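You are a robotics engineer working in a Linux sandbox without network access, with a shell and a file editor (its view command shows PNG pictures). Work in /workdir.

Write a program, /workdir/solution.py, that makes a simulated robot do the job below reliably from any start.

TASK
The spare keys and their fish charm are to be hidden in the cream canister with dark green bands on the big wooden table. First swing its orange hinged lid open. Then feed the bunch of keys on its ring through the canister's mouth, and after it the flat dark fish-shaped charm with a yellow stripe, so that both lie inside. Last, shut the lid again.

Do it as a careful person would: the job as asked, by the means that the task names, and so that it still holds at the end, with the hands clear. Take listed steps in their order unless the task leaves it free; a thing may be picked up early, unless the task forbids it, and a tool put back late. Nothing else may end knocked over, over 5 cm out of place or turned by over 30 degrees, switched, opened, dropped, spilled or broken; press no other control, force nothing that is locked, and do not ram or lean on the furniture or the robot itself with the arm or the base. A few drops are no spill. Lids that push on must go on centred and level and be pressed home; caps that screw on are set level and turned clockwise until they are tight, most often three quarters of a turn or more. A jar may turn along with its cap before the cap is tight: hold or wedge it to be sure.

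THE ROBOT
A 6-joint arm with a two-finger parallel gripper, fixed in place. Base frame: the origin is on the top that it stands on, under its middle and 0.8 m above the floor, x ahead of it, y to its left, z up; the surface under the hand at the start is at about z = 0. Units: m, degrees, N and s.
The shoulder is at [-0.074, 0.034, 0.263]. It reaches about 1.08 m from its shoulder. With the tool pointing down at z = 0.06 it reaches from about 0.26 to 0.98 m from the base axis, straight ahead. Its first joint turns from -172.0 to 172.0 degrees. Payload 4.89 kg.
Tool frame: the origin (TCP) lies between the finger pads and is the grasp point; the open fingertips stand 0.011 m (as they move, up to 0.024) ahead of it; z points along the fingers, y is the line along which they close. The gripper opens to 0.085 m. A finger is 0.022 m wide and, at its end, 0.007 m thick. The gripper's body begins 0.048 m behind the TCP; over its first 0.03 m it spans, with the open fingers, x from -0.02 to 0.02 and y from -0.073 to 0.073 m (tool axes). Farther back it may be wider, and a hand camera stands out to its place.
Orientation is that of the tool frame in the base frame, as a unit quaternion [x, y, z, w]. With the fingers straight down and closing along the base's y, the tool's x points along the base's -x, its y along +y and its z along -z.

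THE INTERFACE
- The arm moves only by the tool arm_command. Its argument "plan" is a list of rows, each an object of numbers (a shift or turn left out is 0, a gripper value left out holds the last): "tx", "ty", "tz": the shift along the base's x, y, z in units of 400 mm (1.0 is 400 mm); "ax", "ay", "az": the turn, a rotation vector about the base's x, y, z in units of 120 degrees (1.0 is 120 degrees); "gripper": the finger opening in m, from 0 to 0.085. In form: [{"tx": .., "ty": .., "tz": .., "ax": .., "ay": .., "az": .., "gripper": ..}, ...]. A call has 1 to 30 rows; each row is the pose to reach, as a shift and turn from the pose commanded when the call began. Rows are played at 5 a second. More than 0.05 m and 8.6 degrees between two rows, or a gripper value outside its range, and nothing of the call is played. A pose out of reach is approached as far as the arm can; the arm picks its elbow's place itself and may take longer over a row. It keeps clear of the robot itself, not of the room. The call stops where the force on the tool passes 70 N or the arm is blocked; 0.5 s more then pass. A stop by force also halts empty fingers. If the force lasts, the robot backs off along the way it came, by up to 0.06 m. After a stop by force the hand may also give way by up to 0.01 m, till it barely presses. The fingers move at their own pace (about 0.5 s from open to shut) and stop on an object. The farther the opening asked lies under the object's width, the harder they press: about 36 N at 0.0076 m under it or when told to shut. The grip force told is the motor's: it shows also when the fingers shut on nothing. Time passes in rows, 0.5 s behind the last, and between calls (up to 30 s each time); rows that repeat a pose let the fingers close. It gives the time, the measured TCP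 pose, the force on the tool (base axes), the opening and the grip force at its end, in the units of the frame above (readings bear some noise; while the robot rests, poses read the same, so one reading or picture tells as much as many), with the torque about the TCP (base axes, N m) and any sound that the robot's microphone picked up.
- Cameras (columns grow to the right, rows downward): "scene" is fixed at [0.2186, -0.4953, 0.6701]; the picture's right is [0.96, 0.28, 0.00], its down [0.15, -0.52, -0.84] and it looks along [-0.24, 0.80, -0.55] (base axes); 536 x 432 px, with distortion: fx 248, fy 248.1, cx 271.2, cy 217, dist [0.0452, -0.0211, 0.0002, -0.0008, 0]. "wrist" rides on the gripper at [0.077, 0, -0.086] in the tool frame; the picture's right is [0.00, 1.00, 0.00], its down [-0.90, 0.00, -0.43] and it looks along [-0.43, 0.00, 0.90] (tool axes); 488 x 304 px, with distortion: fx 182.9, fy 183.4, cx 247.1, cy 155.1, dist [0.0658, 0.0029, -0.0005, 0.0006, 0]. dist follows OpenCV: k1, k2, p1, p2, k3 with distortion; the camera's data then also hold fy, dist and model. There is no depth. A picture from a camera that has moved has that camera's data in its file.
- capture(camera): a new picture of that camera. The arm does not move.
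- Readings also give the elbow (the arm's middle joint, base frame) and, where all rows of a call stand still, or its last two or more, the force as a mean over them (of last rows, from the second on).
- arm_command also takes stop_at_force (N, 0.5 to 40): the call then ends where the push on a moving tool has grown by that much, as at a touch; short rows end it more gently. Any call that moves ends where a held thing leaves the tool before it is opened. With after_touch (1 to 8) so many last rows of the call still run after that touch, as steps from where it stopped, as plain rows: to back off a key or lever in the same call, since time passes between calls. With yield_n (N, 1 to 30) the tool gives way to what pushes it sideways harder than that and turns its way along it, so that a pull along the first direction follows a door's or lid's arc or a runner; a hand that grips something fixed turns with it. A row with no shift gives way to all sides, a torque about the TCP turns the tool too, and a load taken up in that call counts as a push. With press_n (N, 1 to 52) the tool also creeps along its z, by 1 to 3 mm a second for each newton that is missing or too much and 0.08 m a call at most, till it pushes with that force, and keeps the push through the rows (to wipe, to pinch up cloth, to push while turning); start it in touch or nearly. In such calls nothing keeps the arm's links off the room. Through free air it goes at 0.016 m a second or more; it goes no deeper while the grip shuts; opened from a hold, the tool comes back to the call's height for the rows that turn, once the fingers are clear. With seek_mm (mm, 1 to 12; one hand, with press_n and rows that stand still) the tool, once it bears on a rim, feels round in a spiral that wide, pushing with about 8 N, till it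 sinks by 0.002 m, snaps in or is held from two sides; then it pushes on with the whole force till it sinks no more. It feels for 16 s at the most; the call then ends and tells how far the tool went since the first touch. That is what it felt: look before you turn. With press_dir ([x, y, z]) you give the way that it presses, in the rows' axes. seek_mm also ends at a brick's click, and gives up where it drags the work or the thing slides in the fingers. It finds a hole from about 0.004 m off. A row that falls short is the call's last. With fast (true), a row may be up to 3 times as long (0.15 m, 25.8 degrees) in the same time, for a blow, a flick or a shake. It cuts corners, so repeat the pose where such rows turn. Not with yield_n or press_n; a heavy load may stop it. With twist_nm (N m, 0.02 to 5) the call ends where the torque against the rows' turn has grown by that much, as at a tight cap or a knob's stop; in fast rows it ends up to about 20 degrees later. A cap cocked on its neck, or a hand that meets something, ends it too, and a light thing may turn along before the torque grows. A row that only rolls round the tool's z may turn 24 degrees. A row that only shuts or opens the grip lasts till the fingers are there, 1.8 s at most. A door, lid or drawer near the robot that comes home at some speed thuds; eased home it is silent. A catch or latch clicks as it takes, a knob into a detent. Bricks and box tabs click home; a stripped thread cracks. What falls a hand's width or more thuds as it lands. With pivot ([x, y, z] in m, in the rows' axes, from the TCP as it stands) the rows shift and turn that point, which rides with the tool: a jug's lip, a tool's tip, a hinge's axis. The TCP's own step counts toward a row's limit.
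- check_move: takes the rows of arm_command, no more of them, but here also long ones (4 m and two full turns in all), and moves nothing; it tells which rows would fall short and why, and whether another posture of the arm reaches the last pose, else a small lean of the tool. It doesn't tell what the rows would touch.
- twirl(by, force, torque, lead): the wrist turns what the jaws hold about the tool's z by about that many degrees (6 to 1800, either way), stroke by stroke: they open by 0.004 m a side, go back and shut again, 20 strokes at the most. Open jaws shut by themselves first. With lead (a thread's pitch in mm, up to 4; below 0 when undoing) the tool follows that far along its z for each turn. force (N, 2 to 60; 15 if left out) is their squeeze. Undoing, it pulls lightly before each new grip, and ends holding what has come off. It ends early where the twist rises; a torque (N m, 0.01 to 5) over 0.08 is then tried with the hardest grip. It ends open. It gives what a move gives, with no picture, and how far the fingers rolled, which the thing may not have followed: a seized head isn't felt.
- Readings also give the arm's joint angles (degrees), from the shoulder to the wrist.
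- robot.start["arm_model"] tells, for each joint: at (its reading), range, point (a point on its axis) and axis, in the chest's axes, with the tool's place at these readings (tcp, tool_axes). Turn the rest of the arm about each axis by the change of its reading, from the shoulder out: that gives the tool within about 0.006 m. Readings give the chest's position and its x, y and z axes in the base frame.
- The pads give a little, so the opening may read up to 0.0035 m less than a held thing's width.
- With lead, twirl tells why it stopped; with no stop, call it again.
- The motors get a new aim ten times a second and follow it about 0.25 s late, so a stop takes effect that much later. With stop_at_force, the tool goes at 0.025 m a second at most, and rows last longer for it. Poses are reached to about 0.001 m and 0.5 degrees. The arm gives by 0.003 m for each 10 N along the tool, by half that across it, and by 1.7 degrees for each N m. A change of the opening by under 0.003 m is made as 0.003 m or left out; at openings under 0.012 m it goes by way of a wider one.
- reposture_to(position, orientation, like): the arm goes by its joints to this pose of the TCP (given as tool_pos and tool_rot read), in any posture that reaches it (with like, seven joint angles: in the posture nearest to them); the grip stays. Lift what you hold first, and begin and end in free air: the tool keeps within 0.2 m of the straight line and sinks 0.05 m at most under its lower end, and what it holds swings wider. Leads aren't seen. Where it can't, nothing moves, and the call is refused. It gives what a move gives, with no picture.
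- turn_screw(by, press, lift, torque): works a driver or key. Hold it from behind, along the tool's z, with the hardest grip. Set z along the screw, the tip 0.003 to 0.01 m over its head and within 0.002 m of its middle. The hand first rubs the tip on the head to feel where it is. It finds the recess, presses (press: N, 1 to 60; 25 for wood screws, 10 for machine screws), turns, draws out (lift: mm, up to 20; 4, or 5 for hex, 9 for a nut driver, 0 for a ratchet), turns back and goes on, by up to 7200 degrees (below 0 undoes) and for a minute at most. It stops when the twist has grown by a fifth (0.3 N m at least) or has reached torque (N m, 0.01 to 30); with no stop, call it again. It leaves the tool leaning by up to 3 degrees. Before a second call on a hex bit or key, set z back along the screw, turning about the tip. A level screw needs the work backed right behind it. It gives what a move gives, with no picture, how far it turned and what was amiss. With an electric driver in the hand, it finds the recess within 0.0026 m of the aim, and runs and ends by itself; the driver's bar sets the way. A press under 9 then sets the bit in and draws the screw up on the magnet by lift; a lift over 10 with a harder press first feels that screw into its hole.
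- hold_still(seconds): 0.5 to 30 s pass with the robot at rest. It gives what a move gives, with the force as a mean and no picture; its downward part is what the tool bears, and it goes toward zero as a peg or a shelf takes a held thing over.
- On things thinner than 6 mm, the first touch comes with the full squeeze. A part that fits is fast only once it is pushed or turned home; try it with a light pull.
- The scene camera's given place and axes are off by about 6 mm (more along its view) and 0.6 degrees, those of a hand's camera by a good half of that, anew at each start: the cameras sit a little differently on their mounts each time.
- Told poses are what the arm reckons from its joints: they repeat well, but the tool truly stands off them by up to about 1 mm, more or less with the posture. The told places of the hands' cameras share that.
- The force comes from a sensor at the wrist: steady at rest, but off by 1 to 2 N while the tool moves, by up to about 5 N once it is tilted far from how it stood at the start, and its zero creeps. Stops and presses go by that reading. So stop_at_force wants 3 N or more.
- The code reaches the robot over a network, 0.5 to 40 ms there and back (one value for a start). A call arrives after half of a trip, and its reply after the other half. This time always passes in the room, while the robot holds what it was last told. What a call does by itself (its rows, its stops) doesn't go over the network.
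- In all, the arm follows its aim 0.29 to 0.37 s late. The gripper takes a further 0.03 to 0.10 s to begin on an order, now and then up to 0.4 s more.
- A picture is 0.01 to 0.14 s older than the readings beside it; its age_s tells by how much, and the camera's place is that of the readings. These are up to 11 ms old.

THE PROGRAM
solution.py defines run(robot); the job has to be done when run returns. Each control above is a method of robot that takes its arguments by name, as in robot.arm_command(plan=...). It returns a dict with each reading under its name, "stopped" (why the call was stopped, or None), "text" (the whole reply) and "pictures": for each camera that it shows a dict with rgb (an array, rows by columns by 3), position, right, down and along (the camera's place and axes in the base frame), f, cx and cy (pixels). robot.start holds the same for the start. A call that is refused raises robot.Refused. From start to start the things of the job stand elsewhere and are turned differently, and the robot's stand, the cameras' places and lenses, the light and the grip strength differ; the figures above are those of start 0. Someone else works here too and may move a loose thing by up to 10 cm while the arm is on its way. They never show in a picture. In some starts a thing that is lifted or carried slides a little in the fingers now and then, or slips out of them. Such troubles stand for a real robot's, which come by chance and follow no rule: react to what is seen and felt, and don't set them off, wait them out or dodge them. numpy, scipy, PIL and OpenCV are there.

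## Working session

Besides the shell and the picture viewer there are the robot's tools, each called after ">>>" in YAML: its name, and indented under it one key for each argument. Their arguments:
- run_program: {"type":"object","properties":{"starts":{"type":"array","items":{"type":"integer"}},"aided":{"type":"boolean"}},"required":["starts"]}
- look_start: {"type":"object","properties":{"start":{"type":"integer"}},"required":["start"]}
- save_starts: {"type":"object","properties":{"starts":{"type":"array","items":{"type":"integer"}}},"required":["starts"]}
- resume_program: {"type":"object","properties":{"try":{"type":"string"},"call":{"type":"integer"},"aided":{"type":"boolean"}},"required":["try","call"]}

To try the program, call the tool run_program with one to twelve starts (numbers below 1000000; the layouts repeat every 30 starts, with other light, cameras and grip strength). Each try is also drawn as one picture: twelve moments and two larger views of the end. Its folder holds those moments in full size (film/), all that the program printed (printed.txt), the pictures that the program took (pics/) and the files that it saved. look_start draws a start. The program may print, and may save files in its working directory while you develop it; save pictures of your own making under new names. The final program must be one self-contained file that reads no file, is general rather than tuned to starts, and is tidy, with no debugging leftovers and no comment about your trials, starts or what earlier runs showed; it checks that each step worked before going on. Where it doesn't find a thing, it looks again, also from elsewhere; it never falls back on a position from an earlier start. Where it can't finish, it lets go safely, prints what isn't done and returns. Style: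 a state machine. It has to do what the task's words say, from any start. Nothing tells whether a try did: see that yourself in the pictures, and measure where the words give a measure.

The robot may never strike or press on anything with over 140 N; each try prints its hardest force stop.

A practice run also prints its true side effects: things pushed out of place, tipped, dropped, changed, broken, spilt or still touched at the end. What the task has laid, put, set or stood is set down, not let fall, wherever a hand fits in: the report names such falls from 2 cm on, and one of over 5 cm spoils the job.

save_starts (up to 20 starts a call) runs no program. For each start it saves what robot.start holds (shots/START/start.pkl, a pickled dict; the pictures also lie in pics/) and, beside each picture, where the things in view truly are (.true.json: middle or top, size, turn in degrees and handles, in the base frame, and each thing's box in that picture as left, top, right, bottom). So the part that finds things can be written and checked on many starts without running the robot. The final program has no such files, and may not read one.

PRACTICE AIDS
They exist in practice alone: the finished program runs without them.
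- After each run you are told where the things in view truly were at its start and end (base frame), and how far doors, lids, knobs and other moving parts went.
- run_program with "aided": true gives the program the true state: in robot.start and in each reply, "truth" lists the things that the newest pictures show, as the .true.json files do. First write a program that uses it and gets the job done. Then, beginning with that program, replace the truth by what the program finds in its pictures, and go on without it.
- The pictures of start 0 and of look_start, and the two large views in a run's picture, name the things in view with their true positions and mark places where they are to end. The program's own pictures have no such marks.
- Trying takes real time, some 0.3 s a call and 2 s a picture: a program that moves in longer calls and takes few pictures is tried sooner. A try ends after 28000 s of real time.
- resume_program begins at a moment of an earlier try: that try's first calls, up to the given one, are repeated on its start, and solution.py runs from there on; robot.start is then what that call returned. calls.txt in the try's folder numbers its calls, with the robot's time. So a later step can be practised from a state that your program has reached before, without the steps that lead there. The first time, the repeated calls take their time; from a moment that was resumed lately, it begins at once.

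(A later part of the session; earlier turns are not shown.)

View /workdir/runs/039_start344/film.png

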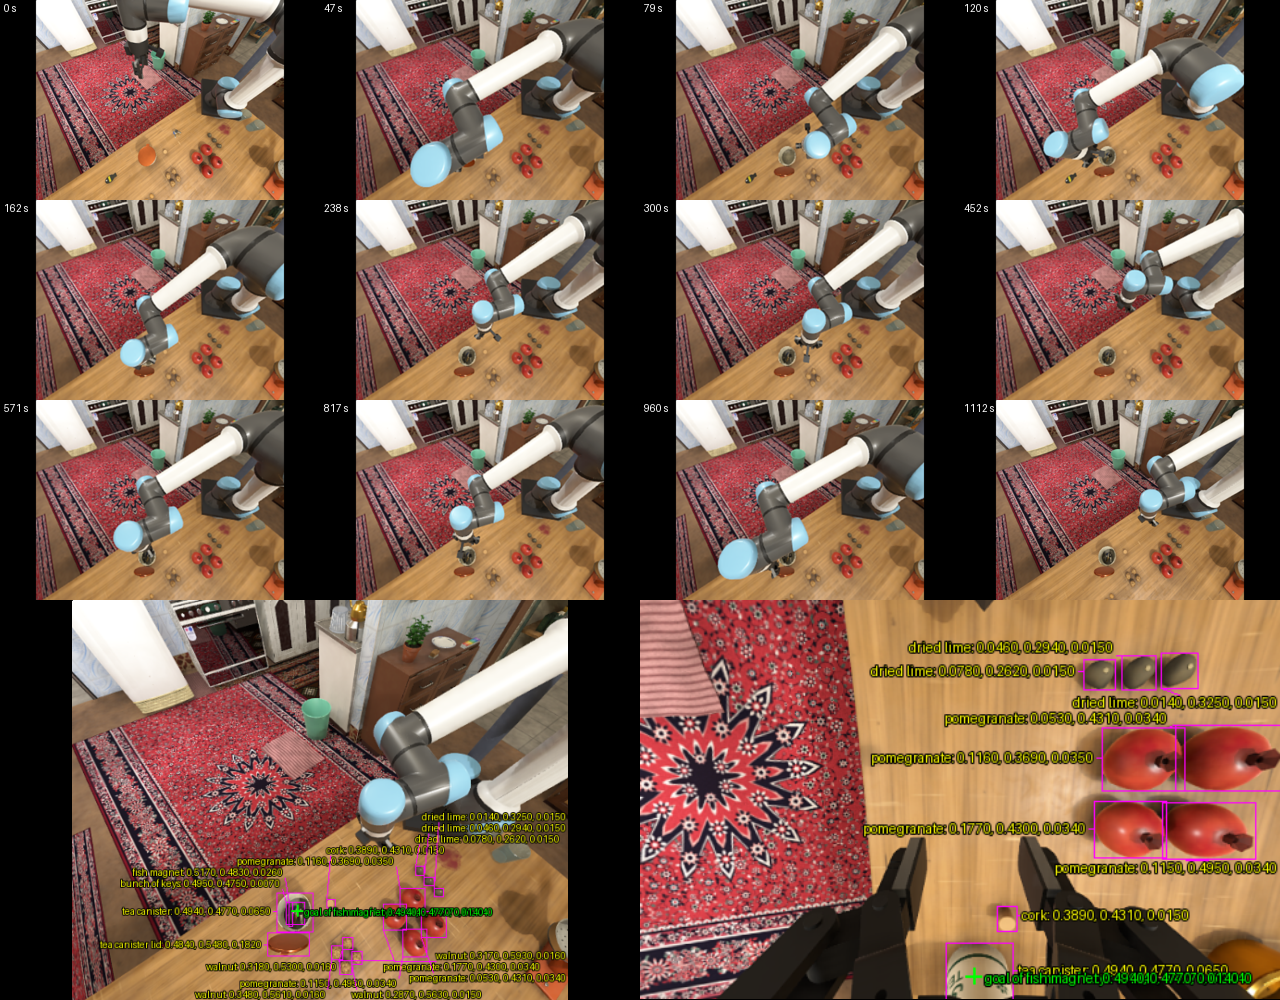

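```bash
cd /workdir; ls src; wc -l src/*; cat dev/build.sh; sed -n 1,520p solution.py
```

```text
00_head.py
10_models.py
15_things.py
20_kin.py
30_plan.py
40_picture.py
45_cansight.py
50_sight.py
60_arm.py
70_job.py
   93 src/00_head.py
  110 src/10_models.py
   90 src/15_things.py
   87 src/20_kin.py
  316 src/30_plan.py
   73 src/40_picture.py
  179 src/45_cansight.py
  161 src/50_sight.py
   72 src/60_arm.py
  486 src/70_job.py
 1667 total
#!/bin/bash
# usage: build.sh [log] [truth] ...
cd /workdir; cat src/[0-9]*.py > /tmp/t.py; cp /tmp/t.py solution.py
for x in "$@"; do cat dev/$x.py >> solution.py; done
python3 -m py_compile solution.py && wc -l solution.py
"""Hide the keys and their fish charm in the tea canister.

A state machine (class Job) finds the canister, swings its lid open, feeds the keys and then the
fish through the mouth and shuts the lid. Things are found by laying models of their shapes over
the pictures; every motion is checked against a model of the arm and the canister before it is made.
Lengths are in metres and angles in radians, in the robot's base frame, unless said otherwise.
"""
import itertools
from collections import Counter
from contextlib import contextmanager, suppress
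from dataclasses import dataclass, replace
from enum import Enum, auto
from functools import lru_cache

import cv2
import numpy as np
from scipy.spatial.transform import Rotation

DEG = np.pi / 180
UP = np.array([0.0, 0.0, 1.0])


class Setback(Exception):
    """A step did not work; the state machine decides how to go on."""


# ------------------------------------------------------------------------------------ geometry

def unit(v):
    return v / np.linalg.norm(v, axis=-1, keepdims=True)


def heading(angle):
    """Level unit vectors at these angles from the x axis."""
    return np.stack([np.cos(angle), np.sin(angle), np.zeros_like(angle)], -1)


def turn(axis, angle):
    """The matrix of a rotation."""
    return Rotation.from_rotvec(unit(np.asarray(axis, float)) * angle).as_matrix()


def wrap(angle):
    return (angle + np.pi) % (2 * np.pi) - np.pi


def frame(position, rotation=np.eye(3)):
    """A pose as a 4 x 4 matrix."""
    pose = np.eye(4)
    pose[:3, :3], pose[:3, 3] = rotation, position
    return pose


def shifted(pose, shift):
    return frame(pose[:3, 3] + shift, pose[:3, :3])


def apply(poses, points):
    """Points (n, 3) given in one frame or a stack of frames, in the frames' parent."""
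    return points @ np.swapaxes(poses[..., :3, :3], -1, -2) + poses[..., None, :3, 3]


def pointing_down(yaw, tilt=0.0, lean=0.0):
    """Tool axes with x along `yaw`, then tilted about the tool's y and leant about its x."""
    level = np.column_stack([heading(yaw), heading(yaw - np.pi / 2), -UP])
    return level @ turn([0, 1, 0], tilt) @ turn([1, 0, 0], lean)


def slant(poses):
    """The angle between the tool's z and straight down."""
    return np.arccos(np.clip(-poses[..., 2, 2], -1, 1))


def line(start, end, step, spin=8 * DEG):
    """Poses on the straight way from `start` (left out) to `end`."""
    shift = end[:3, 3] - start[:3, 3]
    twist = Rotation.from_matrix(end[:3, :3] @ start[:3, :3].T).as_rotvec()
    count = int(max(1, np.ceil(np.linalg.norm(shift) / step), np.ceil(np.linalg.norm(twist) / spin)))
    return np.array([frame(start[:3, 3] + part * shift,
                           Rotation.from_rotvec(part * twist).as_matrix() @ start[:3, :3])
                     for part in np.arange(1, count + 1) / count])


def circle(radius, z=0.0, count=48):
    return radius * heading(np.arange(count) * 2 * np.pi / count) + z * UP


def box_distance(*spans):
    """Signed distance to a box, given (coordinate, low, high) for each of its axes."""
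    out = [np.maximum(low - value, value - high) for value, low, high in spans]
    return np.sqrt(sum(np.maximum(o, 0) ** 2 for o in out)) + np.minimum(np.maximum.reduce(out), 0)


# -------------------------------------------------------------------------------- the canister

BODY_RADIUS, MOUTH_RADIUS, RIM_HEIGHT, FLOOR_HEIGHT = 0.050, 0.047, 0.130, 0.004
HINGE_BACK, HINGE_HEIGHT = 0.054, 0.131
LID_RADIUS, LID_THICKNESS = 0.0515, 0.006
LID_TOP = HINGE_HEIGHT + LID_THICKNESS
TAB_END, TAB_WIDTH = 0.118, 0.020           # the tab's end is measured from the hinge
WIDE_OPEN, OPEN_ENOUGH = 105 * DEG, 97 * DEG


@dataclass(frozen=True)
class Canister:
    x: float
    y: float
    yaw: float = 0.0        # from the middle towards the shut lid's tab
    angle: float = 0.0      # how far the lid is open

    @property
    def foot(self):
        return np.array([self.x, self.y, 0.0])

    @property
    def height(self):
        return LID_TOP + TAB_END * np.sin(self.angle)

    def lid_frame(self, angle=None):
        """At the hinge, with x along the lid to its tab and z out of the lid's top."""
        angle = self.angle if angle is None else angle
        return frame(self.foot - HINGE_BACK * heading(self.yaw) + HINGE_HEIGHT * UP,
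                     turn(UP, self.yaw) @ turn([0, -1, 0], angle))

    def body_distance(self, points):
        radius = np.hypot(points[..., 0] - self.x, points[..., 1] - self.y)
        return box_distance((radius, MOUTH_RADIUS, BODY_RADIUS), (points[..., 2], -1, RIM_HEIGHT))

    def lid_distance(self, points, angle=None):
        angle = self.angle if angle is None else angle
        shut = self.lid_frame(0.0)
        ahead, across, high = np.moveaxis((points - shut[:3, 3]) @ shut[:3, :3], -1, 0)
        along = ahead * np.cos(angle) + high * np.sin(angle)
        above = (high * np.cos(angle) - ahead * np.sin(angle), 0, LID_THICKNESS)
        disc = box_distance((np.hypot(along - HINGE_BACK, across), -1, LID_RADIUS), above)
        tab = box_distance((along, HINGE_BACK, TAB_END), (across, -TAB_WIDTH / 2, TAB_WIDTH / 2), above)
        return np.minimum(disc, tab)

    def distance(self, points):
        return np.minimum(self.body_distance(points), self.lid_distance(points))


# ------------------------------------------------------------------------------------ the hand

WIDE, FINGER_HALF_WIDTH, FINGER_END = 0.085, 0.011, 0.007
CAMERA_AT = np.array([0.077, 0.0, -0.086])


def tip_length(opening):
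    """How far the fingertips stand ahead of the TCP."""
    return np.interp(opening, [0, 0.02, 0.035, 0.045, 0.055, 0.07, WIDE],
                     [0.0243, 0.0241, 0.0231, 0.022, 0.0203, 0.0163, 0.011])


def tip_corners(opening):
    """The outer corners of the two fingertips, in the tool frame."""
    outer = opening / 2 + FINGER_END
    return np.array([(x, y, tip_length(opening))
                     for x in (-FINGER_HALF_WIDTH, FINGER_HALF_WIDTH) for y in (-outer, outer)])


def section(z, x0, x1, y0, y1):
    """The corners of a rectangle across the tool's z."""
    return np.array([(x0, y0, z), (x1, y0, z), (x1, y1, z), (x0, y1, z)])


def finger_sections(opening):
    """Cross-sections of each finger and its links in the tool frame, from the tip backwards."""
    tip, gap = tip_length(opening), opening / 2
    knuckle, joint = 0.064 + gap / 4.5, -0.0635 - 0.28 * opening
    finger = np.array([section(tip, -0.011, 0.011, gap, gap + FINGER_END),
                       section(tip - 0.010, -0.011, 0.011, gap, gap + 0.012),
                       section(tip - 0.038, -0.012, 0.012, gap, gap + 0.016),
                       section(tip - 0.043, -0.014, 0.014, gap - 0.002, min(gap + 0.034, knuckle)),
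                       section(tip - 0.060, -0.020, 0.020, gap - 0.008, min(gap + 0.046, knuckle)),
                       section(joint + 0.007, -0.020, 0.020, 0.0, knuckle),
                       section(joint - 0.008, -0.016, 0.016, 0.0, knuckle - 0.003),
                       section(-0.097, -0.016, 0.016, 0.0, 0.040)])
    return [finger, finger * [1, -1, 1]]


def skin(sections, spacing=0.008):
    """Points on the surface that joins these cross-sections."""
    points = []
    for near, far in zip(sections[:-1], sections[1:]):
        for part in np.linspace(0, 1, 2 + int(np.abs(far - near).max() / spacing)):
            ring = near + part * (far - near)
            for a, b in zip(ring, np.roll(ring, -1, 0)):
                points.append(np.linspace(a, b, 1 + int(np.linalg.norm(b - a) / spacing), endpoint=False))
    return np.concatenate(points)


HAND_BODY = np.concatenate(     # the gripper's body, the box on its back and the camera
    [circle(0.039, z, 20) for z in np.arange(-0.080, -0.19, -0.012)]
    + [skin([section(z, -0.057, -0.038, -0.020, 0.020) for z in (-0.082, -0.130)], 0.012),
       skin([section(z, 0.040, 0.102, -0.017, 0.017) for z in (-0.080, -0.128)], 0.012)])


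@lru_cache(maxsize=None)
def hand_points(opening):
    return np.concatenate([skin(finger) for finger in finger_sections(opening)] + [HAND_BODY])


# ------------------------------------------------------------------------ the keys and the fish

WOOD, STEEL, BRASS, BLACK = (200, 150, 92), (180, 172, 150), (225, 195, 130), (70, 68, 60)
BLUE, YELLOW, WHITE = (105, 120, 175), (195, 180, 45), (240, 240, 225)
BLUE_TINT, YELLOW_TINT = 2, 3       # layers of tints()


@dataclass(frozen=True)
class Grip:
    """A place to pinch a thing, in its own frame; `yaw` is the direction of the tool's x."""
    x: float
    y: float
    yaw: float
    width: float
    opening: float
    cost: float
    least_tilt: float       # in degrees, where only a corner of the pads has room on the thing


@dataclass(frozen=True, eq=False)
class Shape:
    """A flat thing. Each of its two faces is a list of (colour, corners in mm), from the bottom up."""
    name: str
    height: float
    edge: float             # how high it is where it is pinched
    faces: tuple
    mark: int               # the tint that tells it from other things
    grips: tuple

    @property
    def outline(self):
        corners = np.concatenate([part for _, part in self.faces[0]]).astype(np.float32)
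        hull = cv2.convexHull(corners)[:, 0] / 1000
        return np.column_stack([hull, np.zeros(len(hull))])


def both_ways(x, y, yaw, width, opening, cost, blind_cost=0.0, least_tilt=0.0):
    """A grip, and the same with the hand turned about, where the camera sees less of the thing."""
    return (Grip(x, y, yaw * DEG, width, opening, cost, least_tilt),
            Grip(x, y, (yaw + 180) * DEG, width, opening, cost + blind_cost, least_tilt))


def disc(x, y, radius):
    return circle(radius, count=16)[:, :2] + (x, y)


def symmetric(half):
    return np.array(half + [(x, -y) for x, y in half[::-1]], float)


def fan_of_keys(*heads):
    """Three keys on a ring, with heads of these colours."""
    parts = [(STEEL, disc(-21, -1, 13)), (WOOD, disc(-21, -1, 12))]
    for angle, head, blade in zip((-32, 0, 32), heads, (STEEL, BRASS, STEEL)):
        swung = turn(UP, angle * DEG)[:2, :2].T
        parts.append((blade, symmetric([(27, 4.2), (54, 4), (56, 1.5)]) @ swung + (-21, 0)))
        parts.append((head, symmetric([(5, 8), (8, 11), (25, 11), (28, 6)]) @ swung + (-21, 0)))
    return parts


KEYS = Shape("bunch of keys", 0.007, 0.002,
             (fan_of_keys(BLUE, STEEL, BLACK), fan_of_keys(BLACK, STEEL, BLUE)), BLUE_TINT,
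             both_ways(0.032, 0.0, 180, 0.0088, 0.017, 0.0, 1.5)            # by the middle blade
             + both_ways(0.0235, 0.0278, 212, 0.0088, 0.017, 0.6, 1.5)      # by an outer blade
             + both_ways(-0.0215, -0.001, 0, 0.0256, 0.035, 2.5, 1.5, 33))  # by the ring

FISH_BODY = (BLACK, symmetric([(-35, 3), (-28, 13), (-16, 18), (-3, 19.5), (9, 17), (18, 9.5), (35, 11)]))
FISH_FACE = [FISH_BODY, (YELLOW, symmetric([(-14, 16), (-2, 16)])), (WHITE, disc(-26.5, 4.5, 3.7))]
FISH = Shape("fish", 0.006, 0.005, (FISH_FACE, [FISH_BODY]), YELLOW_TINT,
             both_ways(-0.005, 0.0, 0, 0.039, 0.052, 0.0)                   # across the body
             + both_ways(0.029, 0.0, 180, 0.020, 0.034, 0.9, 0.7)           # by the tail
             + both_ways(0.0005, 0.0, 90, 0.069, 0.081, 3.0)                # from nose to tail
             + sum((both_ways(-0.005, 0.0, skew, 0.039, 0.052 + (skew / 400) ** 2, (skew / 20) ** 2)
                    for skew in np.outer((-1, 1), (8, 12, 18, 24, 32, 40, 44, 48)).flat), ()))      # askew


@dataclass(frozen=True)
class Lying:
    """A thing as it lies on the table."""
    shape: Shape
    x: float
    y: float
    yaw: float
    face: int = 0

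    @property
    def pose(self):
        return frame([self.x, self.y, self.shape.height / 2], turn(UP, self.yaw))


# -------------------------------------------------------------------------- the arm's postures

SWING, REACH, HEIGHT, PITCH, LEAN, ROLL = range(6)


class Linkage:
    """Kinematics of the arm, elbow up.

    A posture is (first joint, reach and height of the wrist in the arm's plane, outward pitch and
    sideways lean of the tool, last joint). Straight lines between postures stay within reach.
    """

    def __init__(self, start):
        model = start["arm_model"]
        chest = np.array(start["chest position"])
        hub, shoulder, _, elbow, wrist, knee, _ = np.array(model["point"]) + chest
        side, tool_z = np.array(model["axis"][1]), np.array(model["tool_axes"][2])
        to_tcp = np.array(model["tcp"]) + chest - knee

        def in_plane(v):
            return np.linalg.norm(v - (v @ side) * side)

        self.hub = hub
        self.upper_arm, self.forearm = in_plane(elbow - shoulder), in_plane(wrist - elbow)
        self.upper_side, self.fore_side, self.tool_side = [(p - hub) @ side for p in (shoulder, elbow, knee)]
        self.tool_length = to_tcp @ tool_z
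        self.wrist_length = np.linalg.norm(to_tcp - self.tool_length * tool_z)
        self.swing_limit, self.roll_limit = [(model["range"][j][1] - 4) * DEG for j in (0, 6)]

    def _axes(self, postures):
        out, side = heading(postures[..., SWING]), heading(postures[..., SWING] + np.pi / 2)
        pitch, lean = postures[..., PITCH, None], postures[..., LEAN, None]
        link = out * np.cos(pitch) + UP * np.sin(pitch)
        tool_z = (out * np.sin(pitch) - UP * np.cos(pitch)) * np.cos(lean) + side * np.sin(lean)
        wrist = self.hub + postures[..., REACH, None] * out + postures[..., HEIGHT, None] * UP
        return out, side, link, tool_z, wrist

    def poses(self, postures):
        _, side, link, tool_z, wrist = self._axes(postures)
        roll = postures[..., ROLL, None]
        tool_x = -link * np.cos(roll) - np.cross(tool_z, link) * np.sin(roll)
        tcp = wrist + self.tool_side * side + self.wrist_length * link + self.tool_length * tool_z
        poses = np.zeros(postures.shape[:-1] + (4, 4))
        poses[..., :3, :] = np.stack([tool_x, np.cross(tool_z, tool_x), tool_z, tcp], -1)
        poses[..., 3, 3] = 1
        return poses

    def postures(self, poses):
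        tool_x, tool_z = poses[..., :3, 0], poses[..., :3, 2]
        neck = poses[..., :3, 3] - self.tool_length * tool_z - self.hub
        radius = np.maximum(np.hypot(neck[..., 0], neck[..., 1]), self.tool_side)
        swing = np.arctan2(neck[..., 1], neck[..., 0]) - np.arcsin(self.tool_side / radius)
        out, side = heading(swing), heading(swing + np.pi / 2)
        link = unit(np.cross(tool_z, side))
        wrist = neck - self.wrist_length * link
        return np.stack([swing, (wrist * out).sum(-1), wrist[..., 2],
                         np.arctan2(link[..., 2], (link * out).sum(-1)),
                         np.arcsin(np.clip((tool_z * side).sum(-1), -1, 1)),
                         np.arctan2((np.cross(tool_x, link) * tool_z).sum(-1), -(tool_x * link).sum(-1))], -1)

    def allows(self, postures, spare=0.006):
        """Which postures lie within the arm's reach and its joints' ranges."""
        span = np.hypot(postures[..., REACH], postures[..., HEIGHT])
        return ((span < self.upper_arm + self.forearm - spare) & (postures[..., REACH] > 0.135 + spare)
                & (np.abs(postures[..., SWING]) < self.swing_limit)
                & (np.abs(postures[..., ROLL]) < self.roll_limit - 6 * spare)
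                & (np.abs(postures[..., LEAN]) < 65 * DEG)
                & (postures[..., PITCH] > -60 * DEG) & (postures[..., PITCH] < 80 * DEG))

    def balls(self, postures):
        """Middles (..., n, 3) and radii (n) of balls that cover the arm from its elbow to the flange."""
        out, side, link, tool_z, wrist = self._axes(postures)
        span = np.hypot(postures[..., REACH], postures[..., HEIGHT])
        bend = (self.upper_arm ** 2 + span ** 2 - self.forearm ** 2) / (2 * self.upper_arm * span)
        rise = np.arctan2(postures[..., HEIGHT], postures[..., REACH]) + np.arccos(np.clip(bend, -1, 1))
        elbow = self.hub + self.upper_arm * (out * np.cos(rise[..., None]) + UP * np.sin(rise[..., None]))
        knee = wrist + self.tool_side * side
        neck = knee + self.wrist_length * link
        rods = [(elbow + self.fore_side * side, elbow + self.upper_side * side, 4, 0.07),
                (elbow + self.fore_side * side, wrist + self.fore_side * side, 12, 0.064),
                (wrist - 0.015 * side, knee, 6, 0.056),
                (knee - 0.02 * link, neck, 5, 0.054),
                (neck - 0.02 * tool_z, neck + 0.06 * tool_z, 4, 0.046)]
        middles = np.concatenate([np.linspace(a, b, count, axis=-2) for a, b, count, _ in rods], -2)
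        return middles, np.concatenate([np.full(count, radius) for _, _, count, radius in rods])


# ------------------------------------------------------------------------------------ planning

CLUTTER_HEIGHT = 0.15       # the hand travels above whatever else stands near the job
MAST_AT, MAST_RADIUS = (-0.097, -0.160), 0.025      # the pole on the robot's own stand
MARGIN = 0.010              # room kept between the robot and the canister
HOVER = 0.05                # how far above a grasp the hand stops to look
HANGING = 0.035             # how far under the TCP a held thing reaches
MISS_COST = 0.8             # what a grip's cost grows by each time that it misses
TAB_OPENING = 0.04
PUSH_RADIUS = 0.088         # where the fingertips push the lid, from its hinge
PAD_END = np.array([(x * FINGER_HALF_WIDTH, 0, z) for x in np.linspace(-1, 1, 12) for z in np.linspace(-0.012, 0, 7)])


@dataclass(frozen=True, eq=False)
class Grasp:
    grip: Grip
    tilt: float
    pose: np.ndarray
    cost: float


class Planner:
    """Chooses tool poses that the arm reaches without meeting the canister, the mast or the fixed camera."""

    def __init__(self, start):
        self.linkage = Linkage(start)
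        self.scene_camera = np.array(start["pictures"]["scene"]["position"])

    def room(self, postures, can, opening, held=None, lid_angles=None, free_tips=0.0):
        """Least distance to an obstacle in each posture; the front `free_tips` may touch the lid."""
        poses = self.linkage.poses(postures)
        middles, radii = self.linkage.balls(postures)
        room = (np.minimum(np.linalg.norm(middles - self.scene_camera, axis=-1) - 0.05,
                           np.linalg.norm(middles[..., :2] - MAST_AT, axis=-1) - MAST_RADIUS) - radii).min(-1)
        if can is None:
            return room
        local = hand_points(round(opening, 3))
        local = local if held is None else np.concatenate([local, held])
        points = apply(poses, local)
        angles = None if lid_angles is None else lid_angles[:, None]
        behind_tips = local[:, 2] <= tip_length(opening) - free_tips if free_tips else slice(None)
        return np.minimum.reduce([
            room, can.body_distance(points).min(-1), can.lid_distance(points[:, behind_tips], angles).min(-1),
            (np.minimum(can.body_distance(middles), can.lid_distance(middles, angles)) - radii).min(-1)])

    def room_along(self, poses, can, opening, **options):
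        """Least room on the way through these poses; negative if the arm cannot follow it."""
        postures = self.linkage.postures(poses)
        if not self.linkage.allows(postures).all() or np.abs(np.diff(postures[:, ROLL])).max(initial=0) > np.pi:
            return -1.0
        return self.room(postures, can, opening, **options).min()

    def lowest(self, postures, held=None):
        """The height of the lowest point of the hand and of what it holds."""
        local = hand_points(WIDE)[::5]
        local = np.concatenate([local, tip_corners(0.0)] + ([] if held is None else [held]))
        return apply(self.linkage.poses(postures), local)[..., 2].min(-1)

    def raised(self, posture, floor, held):
        """The posture above this one with the hand over `floor`.

        Far out, the tool is pitched to stay within reach; close in, it is taken outward to keep the elbow off the mast.
        """
        pose = self.linkage.poses(posture)
        for pitch in np.arange(0, 50, 4) * DEG:
            axes = turn(heading(posture[SWING] - np.pi / 2), pitch) @ pose[:3, :3]
            lifted = self.linkage.postures(frame(pose[:3, 3], axes))
            lifted[ROLL] = posture[ROLL]
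            lifted[HEIGHT] += max(0.0, floor - self.lowest(lifted, held))
            if self.linkage.allows(lifted, spare=0.002):
                outward = lifted + np.outer(np.arange(0, 0.2, 0.01), np.eye(6)[REACH])
                return outward[np.argmax(self.room(outward, None, WIDE) > 2.5 * MARGIN)]
        return None

    def between(self, stops, step):
        """Postures along the straight legs through these stops, close enough for one row each."""
        path = [stops[0]]
        for a, b in zip(stops[:-1], stops[1:]):
            tcp = self.linkage.poses(np.linspace(a, b, 25))[:, :3, 3]
            length = 24 * np.linalg.norm(np.diff(tcp, axis=0), axis=1).max()
            change = np.abs(b - a)
            spin = np.hypot(change[SWING], change[PITCH]) + change[LEAN] + change[ROLL]
            count = int(np.ceil(max(length / step, spin / min(8 * DEG, step / 0.17))))
            path.extend(np.linspace(a, b, count + 1)[1:])

    def ways(self, first, last, held):
        """Lists of stops between two postures, each with the room that it should keep; the plainest first."""
        start, goal = self.linkage.poses(np.array([first, last]))[:, :2, 3]
        for need in (2 * MARGIN, MARGIN / 2):
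            if np.linalg.norm(goal - start) < 0.04 and np.abs(last - first)[PITCH:].max() < 30 * DEG:
                yield [first, last], need
            for floor in np.arange(CLUTTER_HEIGHT, 0.32, 0.03):
                yield [first, self.raised(first, floor, held), self.raised(last, floor, held), last], need
        dice = np.random.default_rng(0)
        for _ in range(150):
            floor = dice.uniform(0.2, 0.3)
            leave, arrive = [end + dice.normal(size=6) * [0.06, 0.03, 0, 0.15, 0.15, 0] * dice.integers(2)
                             + [0, 0, 0.02, 0, 0, 0] for end in (first, last)]
            across = [self.raised(stop, floor, held) for stop in (leave, arrive)]
            yield [first, leave, *across, arrive, last], MARGIN / 2

    def detours(self, plain, can, held, table):
        """Lists of stops on which a load is safer than on the plain way to the mouth; the safest first.

        Each rises to a spot near the start and goes on by a bend that takes it round the open lid.
        """
        plain_poses = self.linkage.poses(np.array(plain))
        start, goal = plain_poses[[0, -1], :3, 3]
        level = CLUTTER_HEIGHT + HANGING
        rises = start * [1, 1, 0] + np.concatenate([[level * UP], circle(0.05, level, 12), circle(0.09, level, 12)])
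        from_can = np.linalg.norm((rises - can.foot)[:, :2], axis=1)
        bends = can.foot + np.concatenate([circle(radius, z, 18) for radius in (0.07, 0.12, 0.17, 0.22)
                                           for z in (level, level + 0.045)])
        places = np.array([(start, rise, bend, goal) for rise in rises[from_can > min(from_can[0] - 0.04, 0.21)]
                           for bend in bends])
        from_lid = can.lid_distance(np.linspace(places[:, 1:-1], places[:, 2:], 10)).min((0, 2))
        hazards = table.hazard(places) + 0.03 * ramp(from_lid, 0.075, 0.04)
        safer = (hazards < table.hazard(plain_poses[:, :3, 3])) & (from_lid > 0.04)
        for _, rise, bend, _ in places[safer][np.argsort(hazards[safer])][:400:4]:
            stops = []
            for end, (x, y, z) in ((0, rise), (-1, bend)):
                below = self.linkage.postures(frame([x, y, 0.1], plain_poses[end, :3, :3]))
                below[PITCH:] = plain[end][PITCH:]
                stops.append(self.raised(below, z - HANGING, held))
            yield [plain[0], *stops, plain[-1]]

    def route(self, start, goal, can, opening, held=None, table=None):
        """Postures from `start` to `goal`: up over the clutter and the canister, across and down.

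        With a map of the table, the way stays as low and as far over bare wood as it can.
        """
        ends = self.linkage.postures(np.array([start, goal]))
        leaving, arriving = self.room(ends, can, opening, held) - 0.002
        bottom = self.lowest(ends, held).min() - 0.01

        def leg_is_free(leg, least):
            samples = self.between(leg, 0.012)
            return (self.linkage.allows(samples, spare=0.0).all() and self.lowest(samples, held).min() > bottom
                    and all(self.room(samples[k::3], can, opening, held).min(initial=1) > least for k in range(3)))
```

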